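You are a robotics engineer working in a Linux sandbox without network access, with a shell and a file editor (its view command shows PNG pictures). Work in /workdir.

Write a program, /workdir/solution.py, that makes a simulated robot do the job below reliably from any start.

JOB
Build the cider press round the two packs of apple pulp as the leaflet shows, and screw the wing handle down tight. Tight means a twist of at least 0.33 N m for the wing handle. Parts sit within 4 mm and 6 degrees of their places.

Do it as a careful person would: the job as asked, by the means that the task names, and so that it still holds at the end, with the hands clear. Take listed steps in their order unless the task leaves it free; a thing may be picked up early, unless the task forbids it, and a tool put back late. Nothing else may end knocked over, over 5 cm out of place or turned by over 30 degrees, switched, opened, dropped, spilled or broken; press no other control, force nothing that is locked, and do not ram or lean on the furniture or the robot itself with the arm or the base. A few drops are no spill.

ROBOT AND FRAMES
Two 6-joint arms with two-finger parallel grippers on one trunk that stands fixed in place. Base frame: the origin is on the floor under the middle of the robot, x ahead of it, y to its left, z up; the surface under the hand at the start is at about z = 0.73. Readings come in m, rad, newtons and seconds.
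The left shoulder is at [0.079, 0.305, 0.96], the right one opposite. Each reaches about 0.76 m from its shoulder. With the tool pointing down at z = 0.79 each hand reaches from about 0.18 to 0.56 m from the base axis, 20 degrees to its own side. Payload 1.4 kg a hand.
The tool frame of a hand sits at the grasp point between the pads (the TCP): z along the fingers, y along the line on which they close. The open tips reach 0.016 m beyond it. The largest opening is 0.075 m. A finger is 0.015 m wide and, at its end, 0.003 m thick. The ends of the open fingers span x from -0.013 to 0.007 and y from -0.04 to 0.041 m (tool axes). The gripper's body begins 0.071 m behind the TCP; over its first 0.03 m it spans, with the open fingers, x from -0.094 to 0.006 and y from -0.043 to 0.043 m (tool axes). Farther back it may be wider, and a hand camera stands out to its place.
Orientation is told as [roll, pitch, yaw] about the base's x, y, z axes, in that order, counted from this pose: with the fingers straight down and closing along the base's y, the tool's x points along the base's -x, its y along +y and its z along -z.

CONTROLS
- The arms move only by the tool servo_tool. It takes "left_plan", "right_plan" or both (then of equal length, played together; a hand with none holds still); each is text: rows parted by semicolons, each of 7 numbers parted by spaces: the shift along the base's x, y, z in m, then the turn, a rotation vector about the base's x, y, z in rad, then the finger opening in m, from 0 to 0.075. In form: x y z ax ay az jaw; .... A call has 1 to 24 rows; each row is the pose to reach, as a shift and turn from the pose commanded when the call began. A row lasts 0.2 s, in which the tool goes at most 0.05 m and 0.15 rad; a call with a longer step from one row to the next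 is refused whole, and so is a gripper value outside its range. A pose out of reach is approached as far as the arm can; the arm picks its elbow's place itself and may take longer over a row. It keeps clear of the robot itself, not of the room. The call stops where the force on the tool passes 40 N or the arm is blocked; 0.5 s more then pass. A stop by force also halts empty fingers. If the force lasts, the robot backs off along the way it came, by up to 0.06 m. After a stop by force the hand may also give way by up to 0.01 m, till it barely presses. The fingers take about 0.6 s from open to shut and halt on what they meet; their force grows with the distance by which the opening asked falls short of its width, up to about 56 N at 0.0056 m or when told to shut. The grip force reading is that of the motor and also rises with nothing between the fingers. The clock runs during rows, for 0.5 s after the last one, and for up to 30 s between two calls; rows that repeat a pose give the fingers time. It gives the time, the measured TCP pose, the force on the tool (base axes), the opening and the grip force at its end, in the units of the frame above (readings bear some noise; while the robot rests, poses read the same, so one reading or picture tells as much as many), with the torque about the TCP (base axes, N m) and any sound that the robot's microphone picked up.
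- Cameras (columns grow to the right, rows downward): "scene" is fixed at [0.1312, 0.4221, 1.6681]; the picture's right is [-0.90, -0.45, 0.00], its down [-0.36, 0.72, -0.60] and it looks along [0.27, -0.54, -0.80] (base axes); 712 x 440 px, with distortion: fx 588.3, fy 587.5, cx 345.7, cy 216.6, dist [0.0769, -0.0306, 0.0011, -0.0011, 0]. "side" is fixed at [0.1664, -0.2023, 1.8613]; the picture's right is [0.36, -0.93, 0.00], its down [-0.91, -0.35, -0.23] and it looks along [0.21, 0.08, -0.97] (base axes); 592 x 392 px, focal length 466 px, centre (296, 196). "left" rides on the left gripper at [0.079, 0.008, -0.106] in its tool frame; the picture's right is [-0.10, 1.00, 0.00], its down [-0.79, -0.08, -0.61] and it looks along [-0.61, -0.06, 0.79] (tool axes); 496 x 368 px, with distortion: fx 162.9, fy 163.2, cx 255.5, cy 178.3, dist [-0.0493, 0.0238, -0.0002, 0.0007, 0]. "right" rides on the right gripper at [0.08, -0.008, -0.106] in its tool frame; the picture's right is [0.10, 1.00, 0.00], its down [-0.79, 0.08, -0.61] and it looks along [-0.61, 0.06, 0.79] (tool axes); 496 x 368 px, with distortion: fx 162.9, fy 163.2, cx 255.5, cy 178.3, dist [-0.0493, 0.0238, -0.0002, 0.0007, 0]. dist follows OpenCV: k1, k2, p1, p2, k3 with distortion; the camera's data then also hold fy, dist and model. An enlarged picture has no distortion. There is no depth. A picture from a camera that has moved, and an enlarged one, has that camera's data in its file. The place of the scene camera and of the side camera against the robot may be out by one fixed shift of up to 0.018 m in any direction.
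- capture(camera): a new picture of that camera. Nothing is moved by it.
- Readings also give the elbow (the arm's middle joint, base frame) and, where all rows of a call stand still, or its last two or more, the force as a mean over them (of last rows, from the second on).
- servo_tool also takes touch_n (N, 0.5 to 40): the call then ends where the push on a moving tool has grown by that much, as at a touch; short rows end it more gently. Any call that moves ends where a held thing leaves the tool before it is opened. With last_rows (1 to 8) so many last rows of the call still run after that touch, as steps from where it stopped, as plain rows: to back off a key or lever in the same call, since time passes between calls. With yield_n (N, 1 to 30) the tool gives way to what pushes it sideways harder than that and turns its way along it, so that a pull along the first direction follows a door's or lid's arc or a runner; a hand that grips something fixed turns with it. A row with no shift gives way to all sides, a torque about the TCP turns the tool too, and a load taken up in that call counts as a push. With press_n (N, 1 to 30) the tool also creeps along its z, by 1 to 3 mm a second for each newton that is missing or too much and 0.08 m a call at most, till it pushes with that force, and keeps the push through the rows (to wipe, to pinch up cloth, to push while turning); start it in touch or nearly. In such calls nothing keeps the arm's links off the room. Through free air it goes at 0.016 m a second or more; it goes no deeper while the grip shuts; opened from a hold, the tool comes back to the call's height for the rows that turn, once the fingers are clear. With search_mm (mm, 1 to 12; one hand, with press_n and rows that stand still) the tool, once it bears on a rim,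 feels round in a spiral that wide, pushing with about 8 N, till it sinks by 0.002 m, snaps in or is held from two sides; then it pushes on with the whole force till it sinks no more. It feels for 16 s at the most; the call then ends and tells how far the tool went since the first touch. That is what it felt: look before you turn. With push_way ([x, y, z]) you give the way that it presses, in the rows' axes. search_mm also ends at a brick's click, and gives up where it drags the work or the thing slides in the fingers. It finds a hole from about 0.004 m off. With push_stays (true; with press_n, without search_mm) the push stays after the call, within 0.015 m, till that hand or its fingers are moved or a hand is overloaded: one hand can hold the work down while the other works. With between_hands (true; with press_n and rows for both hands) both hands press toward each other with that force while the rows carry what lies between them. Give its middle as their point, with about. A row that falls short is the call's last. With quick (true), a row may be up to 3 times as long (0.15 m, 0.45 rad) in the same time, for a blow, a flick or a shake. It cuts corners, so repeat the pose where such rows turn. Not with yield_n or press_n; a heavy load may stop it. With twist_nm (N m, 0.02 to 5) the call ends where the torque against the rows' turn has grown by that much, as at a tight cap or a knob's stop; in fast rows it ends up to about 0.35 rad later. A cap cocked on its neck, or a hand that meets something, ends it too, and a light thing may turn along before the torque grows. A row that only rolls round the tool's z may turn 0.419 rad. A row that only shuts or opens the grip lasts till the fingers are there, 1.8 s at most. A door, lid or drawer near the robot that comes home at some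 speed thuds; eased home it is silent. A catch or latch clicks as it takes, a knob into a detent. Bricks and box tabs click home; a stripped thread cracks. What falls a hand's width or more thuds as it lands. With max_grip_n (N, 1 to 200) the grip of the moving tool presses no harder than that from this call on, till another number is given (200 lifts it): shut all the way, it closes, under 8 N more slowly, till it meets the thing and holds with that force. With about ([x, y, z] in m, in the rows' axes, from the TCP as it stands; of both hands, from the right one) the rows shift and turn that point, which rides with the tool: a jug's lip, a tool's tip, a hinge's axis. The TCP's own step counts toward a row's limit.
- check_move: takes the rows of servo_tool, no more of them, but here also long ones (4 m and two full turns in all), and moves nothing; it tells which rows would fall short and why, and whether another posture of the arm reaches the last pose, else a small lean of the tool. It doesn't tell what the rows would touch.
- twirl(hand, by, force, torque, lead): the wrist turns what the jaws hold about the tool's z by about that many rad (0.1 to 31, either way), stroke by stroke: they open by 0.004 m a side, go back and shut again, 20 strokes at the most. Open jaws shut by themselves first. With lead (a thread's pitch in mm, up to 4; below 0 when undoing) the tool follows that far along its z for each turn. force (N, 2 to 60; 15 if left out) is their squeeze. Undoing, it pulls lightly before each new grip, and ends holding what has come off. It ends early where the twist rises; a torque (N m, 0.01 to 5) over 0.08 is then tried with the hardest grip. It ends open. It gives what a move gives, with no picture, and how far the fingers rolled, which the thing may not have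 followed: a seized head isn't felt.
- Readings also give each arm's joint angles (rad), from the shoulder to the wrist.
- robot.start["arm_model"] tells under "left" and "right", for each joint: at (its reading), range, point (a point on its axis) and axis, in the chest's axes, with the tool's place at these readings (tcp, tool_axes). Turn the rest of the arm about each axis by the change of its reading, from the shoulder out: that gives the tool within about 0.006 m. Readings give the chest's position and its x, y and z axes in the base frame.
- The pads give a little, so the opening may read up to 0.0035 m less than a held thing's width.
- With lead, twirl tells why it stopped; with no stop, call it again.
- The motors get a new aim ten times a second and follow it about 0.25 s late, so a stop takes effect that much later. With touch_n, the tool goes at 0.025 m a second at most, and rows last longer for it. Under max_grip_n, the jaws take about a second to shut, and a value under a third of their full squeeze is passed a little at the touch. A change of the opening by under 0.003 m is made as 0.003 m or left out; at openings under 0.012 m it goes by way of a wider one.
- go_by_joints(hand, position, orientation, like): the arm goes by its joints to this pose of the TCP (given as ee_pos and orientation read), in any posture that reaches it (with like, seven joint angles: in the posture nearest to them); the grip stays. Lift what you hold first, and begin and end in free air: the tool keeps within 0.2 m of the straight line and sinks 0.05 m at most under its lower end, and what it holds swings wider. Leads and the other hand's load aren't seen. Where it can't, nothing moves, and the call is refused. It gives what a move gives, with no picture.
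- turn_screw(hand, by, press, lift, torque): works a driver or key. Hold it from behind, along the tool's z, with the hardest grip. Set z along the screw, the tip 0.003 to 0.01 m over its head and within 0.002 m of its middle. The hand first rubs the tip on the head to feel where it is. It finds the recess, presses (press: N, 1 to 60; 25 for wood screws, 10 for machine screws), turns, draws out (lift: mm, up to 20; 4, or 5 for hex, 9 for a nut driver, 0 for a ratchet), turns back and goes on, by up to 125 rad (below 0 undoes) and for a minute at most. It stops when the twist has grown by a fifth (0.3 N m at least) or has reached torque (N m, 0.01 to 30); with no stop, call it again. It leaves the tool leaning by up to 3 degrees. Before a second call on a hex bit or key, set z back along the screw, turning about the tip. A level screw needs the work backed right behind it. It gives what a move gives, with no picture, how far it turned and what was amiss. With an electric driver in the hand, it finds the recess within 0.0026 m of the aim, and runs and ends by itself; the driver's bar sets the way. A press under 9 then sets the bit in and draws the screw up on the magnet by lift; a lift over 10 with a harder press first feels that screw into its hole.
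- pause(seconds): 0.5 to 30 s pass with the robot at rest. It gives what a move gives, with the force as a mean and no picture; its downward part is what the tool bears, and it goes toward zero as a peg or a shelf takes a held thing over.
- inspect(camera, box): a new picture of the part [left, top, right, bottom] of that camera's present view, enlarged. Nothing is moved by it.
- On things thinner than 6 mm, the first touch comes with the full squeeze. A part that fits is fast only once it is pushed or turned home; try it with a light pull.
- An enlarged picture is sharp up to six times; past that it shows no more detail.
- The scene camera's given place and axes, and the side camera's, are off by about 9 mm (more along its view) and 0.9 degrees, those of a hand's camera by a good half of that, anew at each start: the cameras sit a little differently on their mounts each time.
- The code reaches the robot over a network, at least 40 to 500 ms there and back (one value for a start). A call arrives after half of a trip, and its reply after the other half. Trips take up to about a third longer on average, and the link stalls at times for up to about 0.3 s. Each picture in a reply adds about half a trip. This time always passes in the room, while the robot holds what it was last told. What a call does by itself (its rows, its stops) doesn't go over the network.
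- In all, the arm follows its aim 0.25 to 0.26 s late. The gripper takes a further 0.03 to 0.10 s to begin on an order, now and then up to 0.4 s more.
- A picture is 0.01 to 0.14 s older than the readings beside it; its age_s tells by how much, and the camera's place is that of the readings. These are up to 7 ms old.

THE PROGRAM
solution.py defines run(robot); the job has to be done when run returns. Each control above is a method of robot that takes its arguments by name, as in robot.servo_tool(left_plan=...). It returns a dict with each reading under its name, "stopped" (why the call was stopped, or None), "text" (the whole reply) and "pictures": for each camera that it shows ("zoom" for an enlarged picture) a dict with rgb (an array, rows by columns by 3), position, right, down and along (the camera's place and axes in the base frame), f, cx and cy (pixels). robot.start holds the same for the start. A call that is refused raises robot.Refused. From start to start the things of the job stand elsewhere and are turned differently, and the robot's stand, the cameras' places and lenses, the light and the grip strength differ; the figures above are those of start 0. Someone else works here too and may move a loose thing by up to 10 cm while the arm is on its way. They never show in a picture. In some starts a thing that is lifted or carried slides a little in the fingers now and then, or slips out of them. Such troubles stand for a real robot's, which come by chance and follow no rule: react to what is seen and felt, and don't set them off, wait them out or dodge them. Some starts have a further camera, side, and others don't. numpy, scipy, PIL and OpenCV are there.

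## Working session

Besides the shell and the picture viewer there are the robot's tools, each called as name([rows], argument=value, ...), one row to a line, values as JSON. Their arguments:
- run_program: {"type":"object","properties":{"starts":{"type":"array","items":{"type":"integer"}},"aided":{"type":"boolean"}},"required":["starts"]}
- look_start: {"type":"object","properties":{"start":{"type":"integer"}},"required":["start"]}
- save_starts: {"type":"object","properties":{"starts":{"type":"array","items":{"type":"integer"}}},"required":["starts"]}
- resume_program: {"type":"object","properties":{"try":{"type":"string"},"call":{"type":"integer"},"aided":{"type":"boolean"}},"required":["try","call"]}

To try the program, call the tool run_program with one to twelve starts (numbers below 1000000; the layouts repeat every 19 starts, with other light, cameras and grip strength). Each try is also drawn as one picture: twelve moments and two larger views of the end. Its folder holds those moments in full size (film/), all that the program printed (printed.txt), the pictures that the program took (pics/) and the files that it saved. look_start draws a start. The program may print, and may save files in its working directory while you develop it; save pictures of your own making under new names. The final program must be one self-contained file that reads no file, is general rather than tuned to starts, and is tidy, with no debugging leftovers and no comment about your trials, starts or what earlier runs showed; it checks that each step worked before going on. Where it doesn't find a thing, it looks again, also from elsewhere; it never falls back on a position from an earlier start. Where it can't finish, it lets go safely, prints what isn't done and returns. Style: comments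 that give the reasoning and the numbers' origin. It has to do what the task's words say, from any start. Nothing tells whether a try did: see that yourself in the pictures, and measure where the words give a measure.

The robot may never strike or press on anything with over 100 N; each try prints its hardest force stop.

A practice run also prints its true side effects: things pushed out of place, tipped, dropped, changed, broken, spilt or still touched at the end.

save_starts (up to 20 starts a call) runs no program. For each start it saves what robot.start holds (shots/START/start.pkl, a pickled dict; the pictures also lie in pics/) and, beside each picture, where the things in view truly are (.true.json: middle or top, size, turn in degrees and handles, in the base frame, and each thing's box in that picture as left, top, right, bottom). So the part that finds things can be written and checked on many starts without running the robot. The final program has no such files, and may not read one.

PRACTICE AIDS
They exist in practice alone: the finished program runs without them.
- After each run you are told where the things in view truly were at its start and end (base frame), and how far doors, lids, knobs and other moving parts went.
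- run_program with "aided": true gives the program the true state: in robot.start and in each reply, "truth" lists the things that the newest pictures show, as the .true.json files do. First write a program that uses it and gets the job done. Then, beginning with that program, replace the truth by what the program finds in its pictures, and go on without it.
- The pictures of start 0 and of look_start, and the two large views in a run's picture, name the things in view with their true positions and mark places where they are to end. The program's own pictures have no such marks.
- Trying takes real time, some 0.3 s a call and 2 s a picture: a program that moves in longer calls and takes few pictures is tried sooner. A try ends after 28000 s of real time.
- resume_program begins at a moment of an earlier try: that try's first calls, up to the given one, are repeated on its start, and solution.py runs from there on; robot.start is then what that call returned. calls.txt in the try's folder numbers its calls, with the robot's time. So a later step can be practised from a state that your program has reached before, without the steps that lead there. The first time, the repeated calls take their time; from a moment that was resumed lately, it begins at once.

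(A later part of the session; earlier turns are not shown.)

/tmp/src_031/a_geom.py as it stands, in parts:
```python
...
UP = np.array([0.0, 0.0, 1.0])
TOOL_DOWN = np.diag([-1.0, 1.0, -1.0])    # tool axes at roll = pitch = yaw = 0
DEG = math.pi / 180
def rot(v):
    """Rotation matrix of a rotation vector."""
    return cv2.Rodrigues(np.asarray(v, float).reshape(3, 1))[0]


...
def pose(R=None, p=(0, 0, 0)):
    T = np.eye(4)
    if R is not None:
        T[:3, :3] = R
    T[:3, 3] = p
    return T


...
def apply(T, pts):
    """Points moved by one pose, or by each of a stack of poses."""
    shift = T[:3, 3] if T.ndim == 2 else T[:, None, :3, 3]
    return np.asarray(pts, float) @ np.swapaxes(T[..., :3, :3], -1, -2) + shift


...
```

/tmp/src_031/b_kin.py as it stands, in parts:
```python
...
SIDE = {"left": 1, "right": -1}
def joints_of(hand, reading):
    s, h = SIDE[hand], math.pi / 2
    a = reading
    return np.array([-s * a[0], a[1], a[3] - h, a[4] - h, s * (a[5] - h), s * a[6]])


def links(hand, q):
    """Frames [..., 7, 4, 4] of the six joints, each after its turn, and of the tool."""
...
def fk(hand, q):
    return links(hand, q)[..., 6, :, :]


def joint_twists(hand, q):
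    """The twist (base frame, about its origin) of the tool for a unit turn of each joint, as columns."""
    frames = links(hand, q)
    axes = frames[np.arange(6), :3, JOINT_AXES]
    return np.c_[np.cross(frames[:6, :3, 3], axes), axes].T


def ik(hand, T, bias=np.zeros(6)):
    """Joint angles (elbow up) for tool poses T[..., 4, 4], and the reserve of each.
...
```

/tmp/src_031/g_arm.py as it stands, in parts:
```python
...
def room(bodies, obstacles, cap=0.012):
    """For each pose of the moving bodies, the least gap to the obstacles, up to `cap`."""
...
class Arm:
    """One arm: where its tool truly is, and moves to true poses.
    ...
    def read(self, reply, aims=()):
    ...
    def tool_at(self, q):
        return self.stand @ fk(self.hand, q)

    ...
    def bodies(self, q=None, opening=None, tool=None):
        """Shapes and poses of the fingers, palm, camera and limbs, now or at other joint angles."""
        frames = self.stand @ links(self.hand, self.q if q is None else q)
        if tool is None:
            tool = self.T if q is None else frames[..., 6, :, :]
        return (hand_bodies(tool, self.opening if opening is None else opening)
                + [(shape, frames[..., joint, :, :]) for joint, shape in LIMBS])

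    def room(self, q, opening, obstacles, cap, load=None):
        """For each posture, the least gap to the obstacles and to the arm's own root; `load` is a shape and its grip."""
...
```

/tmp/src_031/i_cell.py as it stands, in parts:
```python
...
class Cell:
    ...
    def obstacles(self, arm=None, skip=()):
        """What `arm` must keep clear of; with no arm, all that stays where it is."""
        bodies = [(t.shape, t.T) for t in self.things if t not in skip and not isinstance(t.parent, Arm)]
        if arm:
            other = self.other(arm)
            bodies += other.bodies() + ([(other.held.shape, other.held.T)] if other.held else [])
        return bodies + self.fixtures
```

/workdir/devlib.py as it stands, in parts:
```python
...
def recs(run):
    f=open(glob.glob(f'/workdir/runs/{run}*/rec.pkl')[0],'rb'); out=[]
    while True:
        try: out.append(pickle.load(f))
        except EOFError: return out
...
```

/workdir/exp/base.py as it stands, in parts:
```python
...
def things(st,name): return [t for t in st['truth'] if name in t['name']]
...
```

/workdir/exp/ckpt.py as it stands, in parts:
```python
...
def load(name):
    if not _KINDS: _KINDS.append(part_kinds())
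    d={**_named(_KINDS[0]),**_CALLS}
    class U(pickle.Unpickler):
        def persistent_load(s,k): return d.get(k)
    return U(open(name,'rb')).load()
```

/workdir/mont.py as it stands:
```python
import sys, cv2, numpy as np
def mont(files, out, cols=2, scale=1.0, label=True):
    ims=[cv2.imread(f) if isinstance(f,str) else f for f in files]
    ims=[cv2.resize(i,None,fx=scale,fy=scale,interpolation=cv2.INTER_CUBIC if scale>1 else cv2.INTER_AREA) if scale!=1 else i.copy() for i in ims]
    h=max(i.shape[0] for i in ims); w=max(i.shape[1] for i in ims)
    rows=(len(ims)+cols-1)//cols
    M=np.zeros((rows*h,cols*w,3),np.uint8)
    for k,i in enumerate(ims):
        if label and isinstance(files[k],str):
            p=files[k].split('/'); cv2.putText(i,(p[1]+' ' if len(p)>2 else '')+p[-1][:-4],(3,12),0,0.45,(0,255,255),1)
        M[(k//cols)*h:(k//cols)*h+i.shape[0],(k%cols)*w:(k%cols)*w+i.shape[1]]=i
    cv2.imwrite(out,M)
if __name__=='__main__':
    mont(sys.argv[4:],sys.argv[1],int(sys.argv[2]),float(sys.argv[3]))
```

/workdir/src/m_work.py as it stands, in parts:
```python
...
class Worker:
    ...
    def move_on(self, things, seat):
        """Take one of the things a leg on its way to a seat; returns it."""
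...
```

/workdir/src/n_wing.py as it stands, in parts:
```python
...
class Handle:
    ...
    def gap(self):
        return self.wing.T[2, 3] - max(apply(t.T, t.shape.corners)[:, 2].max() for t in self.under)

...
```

```bash
cd /workdir && cat > /tmp/r1.py <<'E'
exec(open('/workdir/devlib.py').read())
R=recs(sys.argv[1])
for n in range(int(sys.argv[2]),int(sys.argv[3])):
    name,k,r=R[n]
    if name=='servo_tool':
        h='left' if 'left_plan' in k else 'right'
        rows=np.array([[float(x) for x in row.split()] for row in k[h+'_plan'].split(';')])
        print(n,h,len(rows),'last',np.round(rows[-1,:3]*1000,1),np.round(rows[-1,3:6]/DEG,1),'jaw',rows[-1,6],'pos',np.round(np.array(r[h+'_ee_pos'])*1000,1),'F',r[h+'_wrist_force'],'res %.2f'%ik(h,fk(h,joints_of(h,r[h+'_joint angles'])))[1],r['stopped'] and 'STOP')
    else: print(n,name,k.get('camera'))
E
python3 /tmp/r1.py 032_start0 419 436; python3 /tmp/r1.py 032_start0 492 512; python3 mont.py /tmp/m.png 3 0.6 runs/032_start0/ov/{0424,0425,0436,0500,0501,0513}.jpg
```

```text
419 inspect side
420 right 17 last [116.6 195.4 -22.1] [ -1.2 -14.4 103.3] jaw 0.0327 pos [608.8  51.1 888.1] F [-3.5, -0.4, 0.2] res 0.40 None
421 inspect side
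422 right 5 last [  3.1  23.4 -10.2] [-0.1  0.7  0. ] jaw 0.0327 pos [611.2  73.3 875.8] F [-4.1, -2.5, -0.1] res 0.27 None
423 right 3 last [-0.7  3.3  1.9] [0.3 0.  0.1] jaw 0.0327 pos [611.8  76.1 879. ] F [10.4, 4.5, -1.2] res 0.26 None
424 inspect right
425 inspect side
426 right 5 last [ 1.3 22.  -7.1] [-0.2  0.1  0.3] jaw 0.0327 pos [612.4  97.1 873.3] F [-11.3, -4.9, 1.4] res 0.09 None
427 right 3 last [-1.4  0.2 -6.1] [-0.4  0.8 -0.1] jaw 0.0327 pos [611.9  97.4 866.7] F [-9.9, -4.8, 1.4] res 0.05 None
428 right 3 last [1.4 1.3 6.4] [ 0.4 -1.1 -0.1] jaw 0.0327 pos [612.1  97.6 862.1] F [-7.9, -3.1, 0.9] res 0.09 None
429 right 3 last [ 0.8  1.  11.1] [ 0.3 -1.   0.3] jaw 0.0327 pos [612.8  98.6 877. ] F [-6.5, -2.2, 0.7] res 0.07 None
430 right 2 last [0. 0. 0.] [0. 0. 0.] jaw 0.0 pos [613.5  99.  877.8] F [4.8, 1.6, 0.6] res 0.07 None
431 right 10 last [ 0.1  0.4 49.1] [ 0.3 -1.1  0. ] jaw 0.0 pos [607.5  96.1 899. ] F [9.5, 4.2, -1.0] res 0.02 STOP
432 right 10 last [-166.3  -52.8   18.1] [ 1.8 -2.7  0. ] jaw 0.0 pos [444.6  45.4 929.5] F [3.6, 1.6, 0.3] res 0.50 None
433 right 5 last [ -5.   -2.7 -26.5] [-0.7  1.4  0.1] jaw 0.0 pos [436.9  41.5 899.8] F [0.7, -0.9, 1.2] res 0.50 None
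434 right 3 last [3.7 1.3 3. ] [ 0.2 -0.5 -0.1] jaw 0.0 pos [439.5  42.2 901.6] F [-1.4, -0.6, 0.1] res 0.50 None
435 right 3 last [1.4 0.4 1.9] [ 0.1  0.1 -0.1] jaw 0.0 pos [441.3  42.3 902.5] F [-1.3, -0.2, -0.2] res 0.50 None
492 inspect right
493 right 20 last [-58.9 265.3 202.3] [2.1 1.  6.9] jaw 0.0 pos [ 523.8 -155.7 1023.7] F [-1.2, -0.2, -1.2] res 0.37 None
494 inspect left
495 inspect side
496 right 9 last [  2.   -1.9 -83.3] [ 0.9  0.1 -1.3] jaw 0.0 pos [ 525.  -157.9  935.1] F [2.0, 1.5, -1.1] res 0.74 None
497 right 3 last [ 0.  -0.8 -3.9] [-0.2  0.4 -0.4] jaw 0.0 pos [ 525.1 -159.4  933.5] F [1.0, 0.0, -0.3] res 0.75 None
498 right 3 last [-0.5  0.9 -3.6] [-0.2  0.4 -0.2] jaw 0.0 pos [ 525.3 -159.3  931.9] F [0.2, 0.5, -0.8] res 0.75 None
499 right 3 last [-1.3  2.4 -2.5] [0.2 0.5 0.4] jaw 0.0 pos [ 524.5 -157.6  930.5] F [0.5, 0.3, -1.3] res 0.75 None
500 inspect right
501 inspect left
502 right 3 last [-0.7  0.6 -3.6] [-0.2  0.1  0.3] jaw 0.0 pos [ 523.3 -157.2  925.6] F [-0.8, -1.3, -0.8] res 0.75 None
503 right 3 last [0.9 0.4 3.4] [ 0.  -0.6  0.3] jaw 0.0 pos [ 525.1 -156.4  927. ] F [-2.5, -0.6, -2.1] res 0.74 None
504 right 3 last [0.4 0.3 5.7] [ 0.3 -0.7 -0.1] jaw 0.0 pos [ 525.4 -155.7  929.8] F [2.4, 1.3, -1.3] res 0.75 None
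505 right 3 last [ 0.2 -0.5  1.5] [ 0.2 -0.1 -0. ] jaw 0.0 pos [ 524.7 -155.9  931.7] F [2.7, 1.2, -2.2] res 0.75 None
506 right 24 last [  68.8 -229.2 -107. ] [-3.6 -1.5 -5.4] jaw 0.0 pos [ 556.8 -229.5  919.2] F [-17.9, 22.2, 25.4] res 0.71 None
507 right 1 last [0. 0. 0.] [0. 0. 0.] jaw 0.0 pos [ 556.9 -229.5  919.2] F [-18.0, 22.4, 25.7] res 0.71 None
508 right 24 last [ -8.8 -16.6 -33. ] [-1.7  1.7 -0.8] jaw 0.0 pos [ 550.2 -218.4  931.3] F [-1.6, 2.6, 2.6] res 0.73 STOP
509 right 6 last [  4.7 -15.6 -12. ] [-1.4 -0.8 -0.8] jaw 0.0 pos [ 552.5 -218.4  928.2] F [-1.3, 4.4, 6.9] res 0.75 None
510 right 2 last [0. 0. 0.] [0. 0. 0.] jaw 0.0175 pos [ 556.4 -224.2  921.5] F [-1.9, 2.7, 2.1] res 0.75 None
511 right 5 last [ 1.3  9.6 40.6] [-1.6 -1.2  1.6] jaw 0.0175 pos [ 563.8 -233.5  950.1] F [-1.2, 0.6, 0.7] res 0.61 None
```

View /tmp/m.png

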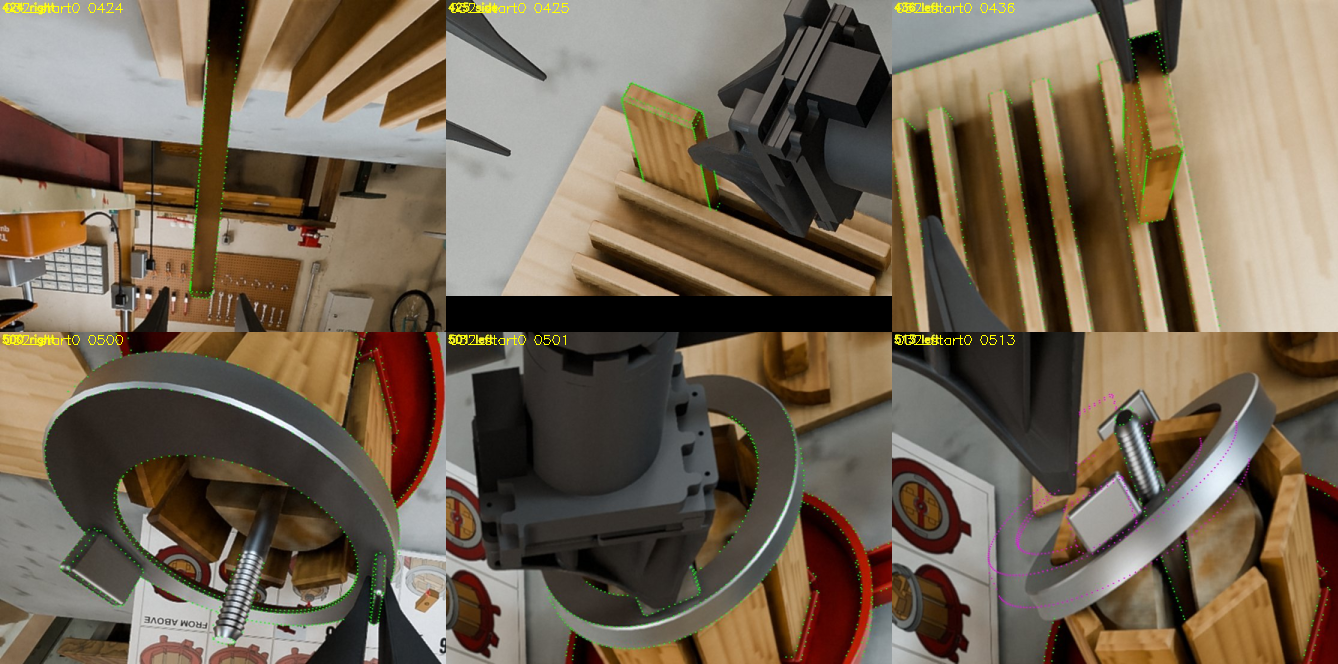

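```bash
cd /workdir && cat exp/ckpt.py; cat replay.py; cat src/b_kin.py
```

```text
import pickle,copyreg,zlib
def _mine(c): return isinstance(c,type) and globals().get(c.__name__) is c and c.__module__==Arm.__module__
def _blank(c): return c.__new__(c)
def _view(d):
    v=View.__new__(View); v.__dict__.update(d); v.rgb=cv2.imdecode(v.rgb,1); v.colour=colour_of(v.rgb); return v
def _named(kinds):
    d={'cls:'+k:v for k,v in globals().items() if _mine(v)}
    d.update({'PALM':PALM,'SH':SHOULDER,'STALK':STALK,'F1':FINGERS[1],'F-1':FINGERS[-1],**{'L%d'%j:s for j,s in LIMBS}})
    for k,v in kinds.items(): d['kind:'+k]=v; d['shape:'+k]=v.shape
    d['kinds']=kinds; d['robot']=globals().get('REC'); return d
class _Call:
    def __init__(s,f): s.f=f
    def __call__(s,*a): return s.f(*a)
_CALLS={'blank':_Call(_blank),'view':_Call(_view)}
def save(name,obj,cell):
    ids={id(v):k for k,v in {**_named(cell.kinds),**_CALLS}.items() if v is not None}
    class P(pickle.Pickler):
        def persistent_id(s,o): return ids.get(id(o))
        def reducer_override(s,o):
            if type(o) is View: return _CALLS['view'],({**o.__dict__,'fields':{},'colour':None,'rgb':cv2.imencode('.png',o.rgb)[1]},)
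            if _mine(type(o)): return _CALLS['blank'],(type(o),),o.__dict__
            return NotImplemented
    with open(name,'wb') as f: P(f).dump(obj)
_KINDS=[]
def load(name):
    if not _KINDS: _KINDS.append(part_kinds())
    d={**_named(_KINDS[0]),**_CALLS}
    class U(pickle.Unpickler):
        def persistent_load(s,k): return d.get(k)
    return U(open(name,'rb')).load()
"""replay.py RUN : run the present solution.py (dev build) against the recorded replies of a run, in /tmp/replay_startS"""
import sys,os,glob,pickle,cv2,numpy as np
d=glob.glob(f'/workdir/runs/{sys.argv[1]}*')[0]; R=[]; f=open(d+'/rec.pkl','rb')
while True:
    try: R.append(pickle.load(f))
    except EOFError: break
def dec(r):
    r=dict(r); r['pictures']={c:{**p,'rgb':cv2.imdecode(p['rgb'],1)} for c,p in r['pictures'].items()}; return r
class Refused(Exception): pass
class Robot:
    Refused=Refused
    def __init__(s): s.start=dec(R[0][2]); s.n=0
    def __getattr__(s,name):
        def f(**k):
            s.n+=1
            assert s.n<len(R) and R[s.n][0]==name,('diverged',s.n,name)
            return dec(R[s.n][2])
        return f
w='/tmp/replay_start'+d.split('start')[-1]; os.makedirs(w,exist_ok=True); os.chdir(w); os.system('rm -rf ov')
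g={'__name__':'solution'}; exec(compile(open('/workdir/solution.py').read(),'solution.py','exec'),g); g['run'](Robot())


# ---------------------------------------------------------------- kinematics
# Link lengths from robot.start["arm_model"], turned back to the posture with an
# upright upper arm and the tool straight down. Joint angles are counted from
# that posture and have the same sense on both arms: swivel, shoulder, elbow,
# wrist pitch, wrist yaw, roll.
SWIVEL_X, SWIVEL_Y, SHOULDER_OUT, SHOULDER_Z = 0.06, 0.3, 0.02, 0.96
UPPER, FORE, FORE_UP = 0.264, 0.245, 0.06
WRIST, TOOL_LEN, TOOL_OFF = 0.074, 0.1663, 0.044
FORE_LEN, FORE_ANGLE = math.hypot(FORE, FORE_UP), math.atan2(FORE_UP, FORE)
Q_LOW = np.array([-2.58, -1.535, -1.32, -3.106, -1.535, -2.059])
Q_HIGH = np.array([2.58, 2.059, 1.483, -0.035, 1.535, 2.059])
JOINT_AXES = [2, 1, 1, 1, 0, 2]
LINKS = [(SHOULDER_OUT, 0, 0), (0, 0, UPPER), (FORE, 0, FORE_UP), (0, 0, -WRIST), (0, 0, 0), (-TOOL_OFF, 0, -TOOL_LEN)]
SIDE = {"left": 1, "right": -1}


def joints_of(hand, reading):
    s, h = SIDE[hand], math.pi / 2
    a = reading
    return np.array([-s * a[0], a[1], a[3] - h, a[4] - h, s * (a[5] - h), s * a[6]])


def links(hand, q):
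    """Frames [..., 7, 4, 4] of the six joints, each after its turn, and of the tool."""
    q = np.asarray(q, float)
    T = pose(None, [SWIVEL_X, SIDE[hand] * SWIVEL_Y, SHOULDER_Z])
    frames = []
    for n, (k, link) in enumerate(zip(JOINT_AXES, LINKS)):
        i, j = (k + 1) % 3, (k + 2) % 3
        turn = np.tile(np.eye(4), q.shape[:-1] + (1, 1))
        turn[..., i, i] = turn[..., j, j] = np.cos(q[..., n])
        turn[..., j, i], turn[..., i, j] = np.sin(q[..., n]), -np.sin(q[..., n])
        frames.append(T @ turn)
        T = frames[-1] @ pose(None, link)
    return np.stack(frames + [T @ pose(TOOL_DOWN)], -3)


def fk(hand, q):
    return links(hand, q)[..., 6, :, :]


def joint_twists(hand, q):
    """The twist (base frame, about its origin) of the tool for a unit turn of each joint, as columns."""
    frames = links(hand, q)
    axes = frames[np.arange(6), :3, JOINT_AXES]
    return np.c_[np.cross(frames[:6, :3, 3], axes), axes].T


def ik(hand, T, bias=np.zeros(6)):
    """Joint angles (elbow up) for tool poses T[..., 4, 4], and the reserve of each.

    The reserve is the smallest distance to a joint's limit or to the stretched
    elbow, in rad; it is negative for a pose out of reach. The limits hold for
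    the motors' readings, which are short of the true angles by `bias`.
    """
    x, z, p = T[..., :3, 0], T[..., :3, 2], T[..., :3, 3]
    w = p - TOOL_OFF * x - TOOL_LEN * z
    dx, dy = w[..., 0] - SWIVEL_X, w[..., 1] - SIDE[hand] * SWIVEL_Y
    swivel = np.arctan2(dy, dx)
    c, s = np.cos(swivel), np.sin(swivel)
    zu, zv = c * z[..., 0] + s * z[..., 1], c * z[..., 1] - s * z[..., 0]
    pitch = np.arctan2(-zu, -z[..., 2])
    yaw = np.arcsin(np.clip(zv, -1, 1))
    u = np.hypot(dx, dy) - SHOULDER_OUT + WRIST * np.sin(pitch)
    h = w[..., 2] - SHOULDER_Z + WRIST * np.cos(pitch)
    span = np.hypot(u, h)
    bend = np.arccos(np.clip((span ** 2 - UPPER ** 2 - FORE_LEN ** 2) / (2 * UPPER * FORE_LEN), -1, 1))
    shoulder = np.arctan2(u, h) - np.arctan2(FORE_LEN * np.sin(bend), UPPER + FORE_LEN * np.cos(bend))
    elbow = bend - (math.pi / 2 - FORE_ANGLE)
    xu, xv = c * x[..., 0] + s * x[..., 1], c * x[..., 1] - s * x[..., 0]
    ahead = np.cos(pitch) * xu - np.sin(pitch) * x[..., 2]
    above = np.sin(pitch) * xu + np.cos(pitch) * x[..., 2]
    roll = np.arctan2(-(np.cos(yaw) * xv + np.sin(yaw) * above), -ahead)
    q = np.stack([swivel, shoulder, elbow, pitch - shoulder - elbow, yaw, roll], -1)
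    reserve = np.minimum(q - bias - Q_LOW, Q_HIGH - q + bias).min(-1)
    reserve = np.minimum(reserve, bend - bias[2] - 0.25 - 10 * np.maximum(span - UPPER - FORE_LEN, 0))
    # With the wrist near the swivel's axis the joints wander.
    return q, np.minimum(reserve, 4 * (np.hypot(dx, dy) - 0.09))
```

```bash
cd /workdir && cat >> devlib.py <<'E'
class Replayer:
    class Refused(Exception): pass
    def __init__(s,run,n): s.R=recs(run); s.n=n; s.start=s.dec(s.R[n][2])
    def dec(s,r):
        r=dict(r); r['pictures']={c:{**p,'rgb':cv2.imdecode(p['rgb'],1)} for c,p in r['pictures'].items()}; return r
    def __getattr__(s,name):
        def f(**k):
            s.n+=1
            assert s.n<len(s.R) and s.R[s.n][0]==name,('diverged',s.n,name)
            return s.dec(s.R[s.n][2])
        return f
def reload_at(run,n):
    global REC
    REC=Replayer(run,n); return load(glob.glob('/workdir/runs/%s*/ck%d.pkl'%(run,n))[0])
def mm(v): return np.round(np.asarray(v)*1000,1)
def dg(v): return np.round(np.asarray(v)/DEG,2)
E
cat > /tmp/r2.py <<'E'
exec(open('/workdir/devlib.py').read())
w,steps=reload_at('032_start0',480)
_l=Arm.line
def line(self,T,pace=0.015):
    if REC.n>494: print(REC.n,'line err',mm(gap(self.T,T)[0]),dg(gap(self.T,T)[1]),'trim',mm(self.trim),'q',mm(self.q),'slack',round(self.slack,2))
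    return _l(self,T,pace)
Arm.line=line
_f=Arm.follow
def follow(self,path,haste):
    if REC.n>504:
        print(REC.n,'follow',haste)
        for q in path: 
            T=self.tool_at(q); print('   ',mm(T[:3,3]),'hoop',mm((T@self.held.local)[:3,3]-w.cell.pan.T[:3,3]) if self.held else '',mm(self.room(q[None],self.opening,w.cell.obstacles(self),0.02,self.held and (self.held.shape,self.held.local))))
    return _f(self,path,haste)
Arm.follow=follow
try: w.move_on([t for t in w.cell.things if t.name=='hoop'],steps[0][0])
except AssertionError as e: print(e)
E
python3 /tmp/r2.py 2>&1 | head -70
```

```text
495 line err [ -0.2  -2.6 -94.7] [ 0.4   1.35 -1.33] trim [-11.3  -4.1  25.  -25.   14.3 -14.6] q [ 314.4  631.  -704.  -322.1  -89.9 -174.6] slack -1.0
496 line err [-1.  -1.1 -6.3] [-0.32  0.6  -0.34] trim [ -8.    4.2  25.  -25.   10.1 -19. ] q [ 308.2  585.1 -278.  -694.2  -78.  -189.6] slack 1.0
497 line err [-0.9  0.7 -4.6] [-0.28  0.45 -0.15] trim [ -4.9  12.   25.  -25.    5.7 -23.5] q [ 304.2  585.  -271.  -697.2  -78.  -189.6] slack 1.0
498 line err [-1.8  2.1 -3.1] [0.19 0.58 0.37] trim [ -5.5  17.2  25.  -23.4  13.1 -22.7] q [ 304.7  589.1 -272.  -699.3  -88.9 -195.6] slack -0.89
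501 line err [-1.6  0.3 -4.8] [-0.22  0.34  0.28] trim [ -2.9  20.6  25.  -22.   10.3 -20.8] q [ 306.5  590.  -269.5 -701.1  -81.9 -196.8] slack -1.0
502 line err [-0.2  0.1  0.1] [-0.   -0.34  0.27] trim [ -2.1  13.7  25.  -25.   10.  -16.3] q [ 307.5  599.  -267.5 -699.3  -81.9 -198.8] slack -1.0
503 line err [-2.  -0.5 -1.1] [ 0.11 -0.18 -0.07] trim [ -2.1   1.5  25.  -25.   10.4 -17.8] q [ 307.5  604.1 -279.5 -695.3  -81.9 -191.8] slack -1.0
504 line err [-2.2 -1.2 -3.3] [ 0.    0.36 -0.02] trim [ -4.   -1.7  25.  -25.   12.9 -17.1] q [ 309.5  596.1 -272.5 -702.2  -82.9 -193.8] slack -1.0
505 follow 0.5714285714285714
    [ 526.3 -177.   921.8] hoop [  5.7 -15.  153.9] [-6.1]
    [ 530.9 -193.2  922.1] hoop [  9.7 -31.2 154.2] [-5.8]
    [ 534.9 -209.5  922.4] hoop [ 13.1 -47.6 154.5] [-0.4]
    [ 538.4 -225.9  922.7] hoop [ 16.  -64.1 154.8] [-2.6]
    [ 541.3 -242.5  923. ] hoop [ 18.4 -80.8 155.1] [-1.1]
    [ 543.7 -259.3  923.3] hoop [ 20.2 -97.5 155.4] [10.3]
    [ 545.4 -276.1  923.6] hoop [  21.4 -114.4  155.7] [10.9]
    [ 546.7 -293.   923.9] hoop [  22.1 -131.3  156. ] [11.2]
    [ 547.3 -309.9  924.1] hoop [  22.2 -148.3  156.3] [11.5]
    [ 547.4 -326.9  924.4] hoop [  21.8 -165.3  156.6] [20.]
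    [ 546.8 -343.9  924.7] hoop [  20.7 -182.4  156.9] [20.]
    [ 545.7 -361.   925. ] hoop [  19.1 -199.4  157.1] [20.]
    [ 544.  -377.9  925.3] hoop [  17.  -216.4  157.4] [20.]
    [ 550.2 -378.3  912. ] hoop [  23.2 -216.8  144.1] [20.]
    [ 556.  -378.6  898.5] hoop [  28.9 -217.   130.6] [20.]
    [ 561.3 -378.7  884.8] hoop [  34.3 -217.2  117. ] [20.]
    [ 566.2 -378.8  871. ] hoop [  39.2 -217.3  103.2] [20.]
    [ 570.7 -378.8  857.1] hoop [  43.6 -217.3   89.3] [20.]
    [ 574.7 -378.7  843. ] hoop [  47.6 -217.2   75.2] [20.]
    [ 578.3 -378.6  828.9] hoop [  51.2 -217.    61. ] [20.]
    [ 581.4 -378.3  814.6] hoop [  54.3 -216.8   46.8] [20.]
    [ 584.  -377.9  800.3] hoop [  57.  -216.4   32.4] [20.]
507 line err [  30.1 -148.9 -121.1] [-25.35  -2.64  -8.14] trim [-25.  25.  25. -25. -25.  25.] q [ -11.5  727.7 -382.5 -683.8  462.   -21.8] slack -1.0
508 line err [0. 0. 0.] [0. 0. 0.] trim [-25.  25.  25. -25. -25.  25.] q [ -14.8  702.5 -356.5 -692.9  556.2  -63.6] slack 1.0
510 follow 1.0
    [ 555.  -223.8  919.5] hoop  [2.9]
    [ 555.4 -223.8  929.5] hoop  [-1.]
    [ 555.4 -223.8  939.5] hoop  [6.1]
    [ 555.  -223.8  949.5] hoop  [12.8]
    [ 554.2 -223.7  959.5] hoop  [15.1]
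    [ 554.2 -223.7  954.4] hoop  [14.1]
    [ 554.  -223.6  949.3] hoop  [12.]
```

```bash
cd /workdir && cat > /tmp/r2.py <<'E'
exec(open('/workdir/devlib.py').read())
w,steps=reload_at('032_start0',480)
_r=route
def route(cell,arm,goal,margin=0.014):
    p=_r(cell,arm,goal,margin)
    if REC.n==505:
        ob=cell.obstacles(arm); load=(arm.held.shape,arm.held.local)
        print('route',margin,p is not None,'ends',mm(arm.room(np.array([arm.q,goal]),arm.opening,ob,margin+.001,load)))
        for k,o in enumerate(ob):
            for j,b in enumerate(arm.bodies(arm.q[None],np.array([arm.opening]))+[(load[0],(arm.T@load[1])[None])]):
                g=room([b],[o],0.012)[0]
                if g<0.01: print('  ',k,cell.things[k].name if k<len(cell.things) else '',j,mm(g))
    return p
try: w.move_on([t for t in w.cell.things if t.name=='hoop'],steps[0][0])
except AssertionError as e: print(e)
E
python3 /tmp/r2.py 2>&1 | head -40; sed -n '/^def clearance/,/^$/p' src/c_shape.py; cat src/c_shape.py | sed -n 1,207p
```

```text
route 0.014 False ends [-6.5 15. ]
   0 pan 7 -5.9
   12 stave 7 9.3
   13 stave 7 9.0
   14 stave 7 9.5
   15 stave 7 9.2
   16 stave 7 8.3
   17 stave 7 9.9
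route 0.008 True ends [-6.5  9. ]
   0 pan 7 -5.9
   12 stave 7 9.3
   13 stave 7 9.0
   14 stave 7 9.5
   15 stave 7 9.2
   16 stave 7 8.3
   17 stave 7 9.9
def clearance(a, poses_a, b, poses_b, cap):
    """The gap between two shapes, up to `cap`, for each pair of poses [n, 4, 4] or [4, 4]."""
    a_in_b = (inv(poses_b) @ poses_a).reshape(-1, 4, 4)
    gaps = np.full(len(a_in_b), cap)
    sides = ((a, b, a_in_b), (b, a, inv(a_in_b)))
    near = np.ones(len(gaps), bool)
    for one, other, T in sides:
        box = apply(T, one.corners)
        near &= ((box.min(1) < other.high + cap) & (box.max(1) > other.low - cap)).all(1)
    near = np.nonzero(near)[0]
    for chunk in np.array_split(near, len(near) // 200 + 1) if len(near) else ():
        for one, other, T in sides:
            pts = apply(T[chunk], one.points)
            k, j = np.nonzero(((pts > other.low - cap) & (pts < other.high + cap)).all(2))
            np.minimum.at(gaps, chunk[k], other.distance(pts[k, j]))
    return gaps



# -------------------------------------------------------------------- shapes
class Convex:
    """The points with normals @ x <= offsets, and within `radius` of an upright axis if given."""

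    def __init__(self, normals, offsets, radius=None, centre=(0, 0)):
        self.normals, self.offsets = np.array(normals, float), np.array(offsets, float)
        self.radius, self.centre = radius, np.array(centre, float)

    def span(self, origin, rays):
        """Where the rays origin + t * rays go in and come out."""
        along = rays @ self.normals.T
        along = np.where(np.abs(along) < 1e-12, 1e-12, along)
        t = (self.offsets - self.normals @ origin) / along
        enter, leave = np.where(along < 0, t, -1e9).max(1), np.where(along > 0, t, 1e9).min(1)
        if self.radius:
            o, d = origin[:2] - self.centre, rays[:, :2]
            a, b = (d * d).sum(1) + 1e-15, d @ o
            root = np.sqrt(np.maximum(b * b - a * (o @ o - self.radius ** 2), 0))
            enter, leave = np.maximum(enter, (-b - root) / a), np.minimum(leave, (-b + root) / a)
        return enter, leave

    def distance(self, pts):
        """Signed distance of points, a lower bound near the corners."""
        d = (pts @ self.normals.T - self.offsets).max(-1)
        if self.radius:
            d = np.maximum(d, np.linalg.norm(pts[..., :2] - self.centre, axis=-1) - self.radius)
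        return d


def slab(z0, z1, radius=None, centre=(0, 0)):
    return Convex([-UP, UP], [-z0, z1], radius, centre)


def oblong(x0, x1, y0, y1, yaw=0.0):
    return np.array([[x0, y0], [x1, y0], [x1, y1], [x0, y1]]) @ rz(yaw)[:2, :2].T


def bow(radius, flat, z, facets):
    """Corners of the part of a circle beyond x = flat."""
    a = np.linspace(-1, 1, facets + 1) * math.acos(flat / radius)
    return np.c_[radius * np.cos(a), radius * np.sin(a), np.full(len(a), z)]


class Shape:
    """A part as solids (each less an optional hollow) and as samples of its edges.

    An edge sample is a row of: point, tangent, the normals of its two faces,
    the radius to which the edge is rounded, the number of its stretch, and how it
    shows: 0 always, 1 only as a contour, 2 never.
    """

    def __init__(self, step=0.002):
        self.step = step
        self.solids, self.barrels, self.edges = [], [], np.zeros((0, 15))

    def add_edge(self, pts, tangent, n1, n2, bevel, soft=0):
        rows = np.zeros((len(pts), 15))
        rows[:, 0:3], rows[:, 3:6], rows[:, 6:9], rows[:, 9:12] = pts, tangent, n1, n2
        # Samples share a number, and so their errors, in stretches of about 20 mm.
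        stretch = np.arange(len(pts)) * max(1, round(len(pts) * self.step / 0.02)) // len(pts)
        rows[:, 12], rows[:, 13], rows[:, 14] = bevel, len(self.edges) + stretch, soft
        self.edges = np.vstack([self.edges, rows])

    def line(self, a, b, n1, n2, bevel=0.0, soft=0):
        a, b = np.array(a, float), np.array(b, float)
        n = max(1, int(norm(b - a) / self.step + 0.137))
        self.add_edge(a + np.outer((np.arange(n) + 0.5) / n, b - a), unit(b - a), n1, n2, bevel, soft)

    def arc(self, radius, z, face, side=1, bevel=0.0, centre=(0, 0)):
        n = max(16, int(2 * math.pi * radius / self.step + 0.137))
        a = 2 * math.pi * (np.arange(n) + 0.5) / n
        out = np.c_[np.cos(a), np.sin(a), np.zeros(n)]
        self.add_edge(radius * out + [*centre, z], np.cross(UP, out), side * out, face * UP, bevel)

    def walls(self, outline, z0, z1, bevel=0.0, side=1, edges="tbv"):
        """Top, bottom and vertical edges of an upright prism; returns the prism."""
        pts = np.c_[outline, np.zeros(len(outline))]
        normals = [unit(np.cross(b - a, UP)) for a, b in zip(pts, np.roll(pts, -1, 0))]
        for k, (a, b) in enumerate(zip(pts, np.roll(pts, -1, 0))):
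            n, before = side * normals[k], side * normals[k - 1]
            if "t" in edges:
                self.line(a + z1 * UP, b + z1 * UP, n, UP, bevel)
            if "b" in edges:
                self.line(a + z0 * UP, b + z0 * UP, n, -UP, bevel)
            if "v" in edges:
                self.line(a + z0 * UP, a + z1 * UP, n, before, bevel)
        return Convex(normals + [-UP, UP], [n @ a for n, a in zip(normals, pts)] + [-z0, z1])

    def prism(self, outline, z0, z1, bevel=0.0, edges="tbv", hollow=None):
        self.solids.append((self.walls(outline, z0, z1, bevel, 1, edges), hollow))

    def bore(self, radius, z0, z1, bevel=0.0, edges="tb"):
        for key, z, face in (("t", z1, 1), ("b", z0, -1)):
            if key in edges:
                self.arc(radius, z, face, -1, bevel)
        return slab(z0 - 1e-4, z1 + 1e-4, radius)

    def cylinder(self, radius, z0, z1, bevel=0.0, edges="tbv", hollow=None, centre=(0, 0)):
        for key, z, face in (("t", z1, 1), ("b", z0, -1)):
            if key in edges:
                self.arc(radius, z, face, 1, bevel, centre)
        if "v" in edges:
            self.barrels.append((radius, z0 + bevel, z1 - bevel, centre))
        self.solids.append((slab(z0, z1, radius, centre), hollow))

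    def loft(self, rings, bevel=0.0, crease=0.8):
        """A convex body through rings of corners (anticlockwise about the way they are stacked).

        Edges whose faces meet at less than `crease` rad count only as contours.
        """
        rings = np.array(rings, float)
        after = np.roll(rings, -1, 1)
        sides = np.cross(after[1:] - rings[:-1], rings[1:] - after[:-1])
        sides /= np.linalg.norm(sides, axis=2, keepdims=True)
        ends = [sign * unit(np.cross(rings[k], after[k]).sum(0)) for sign, k in ((-1, 0), (1, -1))]
        for i, j in np.ndindex(rings.shape[:2]):
            below = sides[i - 1, j] if i else ends[0]
            above = sides[i, j] if i < len(sides) else ends[1]
            edges = [(after[i, j], below, above)]
            if i < len(sides):
                edges.append((rings[i + 1, j], sides[i, j], sides[i, j - 1]))
            for end, n1, n2 in edges:
                self.line(rings[i, j], end, n1, n2, bevel, n1 @ n2 > math.cos(crease))
        normals = np.vstack([sides.reshape(-1, 3), ends])
        self.solids.append((Convex(normals, (rings.reshape(-1, 3) @ normals.T).max(0)), None))

    def done(self):
        """Work out the bounding box and the points by which contact is tested."""
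        pts = [self.edges[:, :3]]
        for radius, z0, z1, centre in self.barrels:
            n = max(6, int(2 * math.pi * radius / 0.012))
            a, z = np.meshgrid(2 * math.pi * np.arange(n) / n, np.arange(z0, z1, 0.005))
            pts.append(np.c_[radius * np.cos(a.ravel()) + centre[0], radius * np.sin(a.ravel()) + centre[1], z.ravel()])
        pts = np.vstack(pts)
        self.low, self.high = pts.min(0), pts.max(0)
        self.middle, self.radius = (self.low + self.high) / 2, norm(self.high - self.low) / 2
        self.corners = np.array([np.where(k, self.high, self.low) for k in np.ndindex(2, 2, 2)])
        self.points = pts[np.unique(np.round(pts / max(0.004, self.step)), axis=0, return_index=True)[1]]
        return self

    def outline(self, eye):
        """The edge samples that face the eye: points, tangents, edge numbers, the points before rounding."""
        e = self.edges
        ray = e[:, :3] - eye
        front1, front2 = (ray * e[:, 6:9]).sum(1) < 0, (ray * e[:, 9:12]).sum(1) < 0
        contour = front1 != front2
        # A rounded edge shows its contour, or its highlight, a little inside the sharp corner.
        middle = e[:, 6:9] + e[:, 9:12]
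        out = np.where(contour[:, None], np.cross(ray, e[:, 3:6]), middle)
        out *= (np.where((out * middle).sum(1) < 0, -1, 1) / (np.linalg.norm(out, axis=1) + 1e-12))[:, None]
        inset = middle / np.maximum(1 + (e[:, 6:9] * e[:, 9:12]).sum(1), 0.3)[:, None]
        seen = (contour & (e[:, 14] < 2)) | (front1 & (e[:, 14] == 0))
        parts = [np.c_[e[:, :3] + e[:, 12:13] * (out - inset), e[:, 3:6], e[:, 13], e[:, :3]][seen]]
        for k, (radius, z0, z1, centre) in enumerate(self.barrels):
            to_eye = eye[:2] - centre
            n = max(1, int((z1 - z0) / self.step + 0.137))
            for side in (-1, 1):
                a = math.atan2(to_eye[1], to_eye[0]) + side * math.acos(min(1, radius / (norm(to_eye) + 1e-9)))
                x, y = centre[0] + radius * math.cos(a), centre[1] + radius * math.sin(a)
                rows = np.tile([x, y, 0, 0, 0, 1, -100.0 * (2 * k + 1 + (side > 0)), x, y, 0], (n, 1))
                rows[:, 2] = rows[:, 9] = z0 + (z1 - z0) * (np.arange(n) + 0.5) / n
                parts.append(rows)
        rows = np.vstack(parts)
        return rows[:, :3], rows[:, 3:6], rows[:, 6], rows[:, 7:]

    def depth(self, origin, rays, graze=0.0):
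        """First t at which each of the unit rays is inside the part for longer than `graze`."""
        first = np.full(len(rays), 1e9)
        to_middle = self.middle - origin
        near = np.nonzero(to_middle @ to_middle - (rays @ to_middle) ** 2 < self.radius ** 2)[0]
        for solid, hollow in self.solids if len(near) else ():
            enter, leave = solid.span(origin, rays[near])
            enter = np.maximum(enter, 0)
            if hollow is not None:
                h0, h1 = hollow.span(origin, rays[near])
                enter = np.where((h0 <= enter + graze) & (h1 > enter), h1, enter)
            first[near] = np.where(leave - enter > graze, np.minimum(first[near], enter), first[near])
        return first

    def distance(self, pts):
        d = np.full(pts.shape[:-1], 1e9)
        for solid, hollow in self.solids:
            ds = solid.distance(pts)
            d = np.minimum(d, ds if hollow is None else np.maximum(ds, -hollow.distance(pts)))
        return d


def clearance(a, poses_a, b, poses_b, cap):
    """The gap between two shapes, up to `cap`, for each pair of poses [n, 4, 4] or [4, 4]."""
    a_in_b = (inv(poses_b) @ poses_a).reshape(-1, 4, 4)
    gaps = np.full(len(a_in_b), cap)
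    sides = ((a, b, a_in_b), (b, a, inv(a_in_b)))
    near = np.ones(len(gaps), bool)
    for one, other, T in sides:
        box = apply(T, one.corners)
        near &= ((box.min(1) < other.high + cap) & (box.max(1) > other.low - cap)).all(1)
    near = np.nonzero(near)[0]
    for chunk in np.array_split(near, len(near) // 200 + 1) if len(near) else ():
        for one, other, T in sides:
            pts = apply(T[chunk], one.points)
            k, j = np.nonzero(((pts > other.low - cap) & (pts < other.high + cap)).all(2))
            np.minimum.at(gaps, chunk[k], other.distance(pts[k, j]))
    return gaps
```

```bash
cd /workdir && cat > /tmp/g1.py <<'E'
exec(open('/workdir/devlib.py').read())
for run in ['032_start0','032_start4','032_start7','032_start15','032_start17','032_start18','027_start20','027_start21','027_start28']:
    R=recs(run)
    for h in SIDE:
        def rd(r): return pose(Rotation.from_euler('xyz',r[h+'_orientation']).as_matrix()@TOOL_DOWN,r[h+'_ee_pos'])
        aim=rd(R[0][2]); X=[];Y=[]
        for name,k,r in R[1:]:
            if name=='servo_tool' and h+'_plan' in k:
                rows=np.array([[float(x) for x in row.split()] for row in k[h+'_plan'].split(';')])
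                aim=pose(rot(rows[-1,3:6])@aim[:3,:3],aim[:3,3]+rows[-1,:3])
                if r['stopped'] or 'out of reach' in r['text']: aim=rd(r); continue
                if len(rows)>2 and np.abs(rows[-1]-rows[-2]).max()==0 and r[h+'_finger_gap']>0.002 and r[h+'_grasp_force']<20:
                    q=joints_of(h,r[h+'_joint angles']); Y.append(ik(h,aim)[0]-q)
                    F=links(h,q); J=joint_twists(h,q); p=apply(F[6],np.array([-0.028,0,-0.1]))
                    X.append(J.T@np.r_[-UP,np.cross(p,-UP)])
        X=np.array(X);Y=np.array(Y)
        if len(X)<12: continue
        c=(X*Y).sum(0)/((X*X).sum(0)+1e-4)
        print(run,h[0],len(X),'mean',mm(Y.mean(0)),'sd',mm(Y.std(0)),'| c',mm(c)[1:5],'res',mm((Y-X*c).std(0))[1:5])
E
python3 /tmp/g1.py
```

```text
032_start0 l 20 mean [ 1.3 -2.1  4.7 -3.  -2.7 -1.5] sd [ 2.6  6.8 10.   8.5  5.   5.4] | c [ -6.2  16.8 -42.1 -80. ] res [ 6.6 10.   8.6  4.4]
032_start0 r 145 mean [ -0.5 -10.6   3.5   5.4  36.  -19.2] sd [ 3.9 23.5 15.2 22.2 44.2 25.6] | c [ -21.5   12.4   49.1 -948.6] res [24.  15.2 22.5 46.1]
032_start4 l 115 mean [-0.   1.7 -1.9  0.9  0.1 -0.8] sd [2.9 7.4 8.3 6.4 4.5 4.4] | c [  4.1  -7.2   2.7 -92.1] res [7.5 8.3 6.4 3.8]
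032_start4 r 84 mean [-1.8 -1.4  0.6  1.6  1.6  1.3] sd [ 3.6  7.  10.5  8.2  4.4  5.3] | c [ -4.3   2.6  26.6 -38.2] res [ 7.  10.4  8.1  4.3]
032_start7 l 121 mean [-0.4  2.2 -3.6  2.1  0.8  2.3] sd [2.6 5.9 8.6 7.7 4.1 4.4] | c [  5.8 -14.7  47.6 -15.7] res [5.8 8.6 7.6 4.1]
032_start7 r 50 mean [ 0.8  1.8 -0.2  0.  -0.3  0.9] sd [3.1 5.2 7.7 7.3 4.8 5.1] | c [  4.8  -0.2 -15.2 -60.7] res [5.2 7.7 7.2 4.1]
032_start15 l 113 mean [ 1.1  0.3  3.4 -2.9 -1.2  0.2] sd [2.8 5.2 5.4 5.3 3.7 3.8] | c [  0.3  15.1 -13.8 -52.7] res [5.2 5.3 5.3 3.5]
032_start15 r 36 mean [ 0.2 -1.2  2.5 -1.   0.6 -0.3] sd [3.2 5.4 5.4 5.6 5.1 4.6] | c [ -3.7  10.8 -31.5 -64.4] res [5.4 5.4 5.5 4.7]
032_start17 l 66 mean [ 0.2  1.6 -2.  -0.7 -0.3 -2.1] sd [2.4 6.2 7.4 6.6 3.4 4.9] | c [  3.5  -6.4 -27.9  -5.9] res [6.2 7.4 6.5 3.4]
032_start17 r 77 mean [-0.9  0.6  0.5 -0.3 -0.3 -0. ] sd [3.2 4.9 5.1 6.3 4.3 4.4] | c [  2.2   2.7  -0.8 -35.8] res [4.9 5.1 6.3 4.2]
032_start18 l 116 mean [-0.5  5.  -3.2 -1.4  1.  -0.8] sd [2.9 6.2 7.9 7.8 3.7 5.4] | c [ 12.6 -12.4 -43.1 -33.6] res [6.2 7.9 7.5 3.6]
032_start18 r 61 mean [-0.3 -1.9  4.7 -2.6 -0.1 -1.4] sd [2.5 6.6 9.8 7.2 3.5 3.8] | c [ -5.6  18.8 -34.8 -33.8] res [6.4 9.5 7.3 3.4]
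027_start20 l 100 mean [ 0.1  0.1 -0.2  0.9 -0.8 -0. ] sd [3.1 6.4 8.  7.2 4.4 3.9] | c [  0.3  -1.4  16.7 -35.1] res [6.4 8.  7.2 4.3]
027_start20 r 69 mean [-0.1  0.5  0.8  0.2  0.   0.6] sd [3.8 6.4 8.  6.9 4.5 4.5] | c [ 2.9  2.2 11.6 -9.3] res [6.3 8.  6.9 4.5]
027_start21 l 81 mean [ 0.5  0.6 -0.8  0.4  0.1 -0.1] sd [3.2 6.2 8.2 9.1 3.8 5.7] | c [  1.8  -4.6  27.4 -11.2] res [6.2 8.2 9.  3.8]
027_start21 r 101 mean [-0.2  3.  -1.2 -1.   0.4 -0.9] sd [2.9 6.1 6.4 5.5 4.3 3.7] | c [  7.6  -4.1 -17.8  -9.5] res [6.1 6.4 5.4 4.3]
027_start28 l 123 mean [ 0.3  2.7 -1.2  0.1  1.3  0.4] sd [ 2.6  6.2  8.3 10.3  4.2  4.4] | c [  6.8  -3.3 -28.1 -60.6] res [ 6.1  8.4 10.   4. ]
027_start28 r 35 mean [-0.7 -1.1  1.   0.1  0.8 -0.2] sd [3.4 5.4 6.5 6.8 4.2 4.3] | c [ -2.8   3.4  -4.4 -51.4] res [5.4 6.6 6.8 3.9]
```

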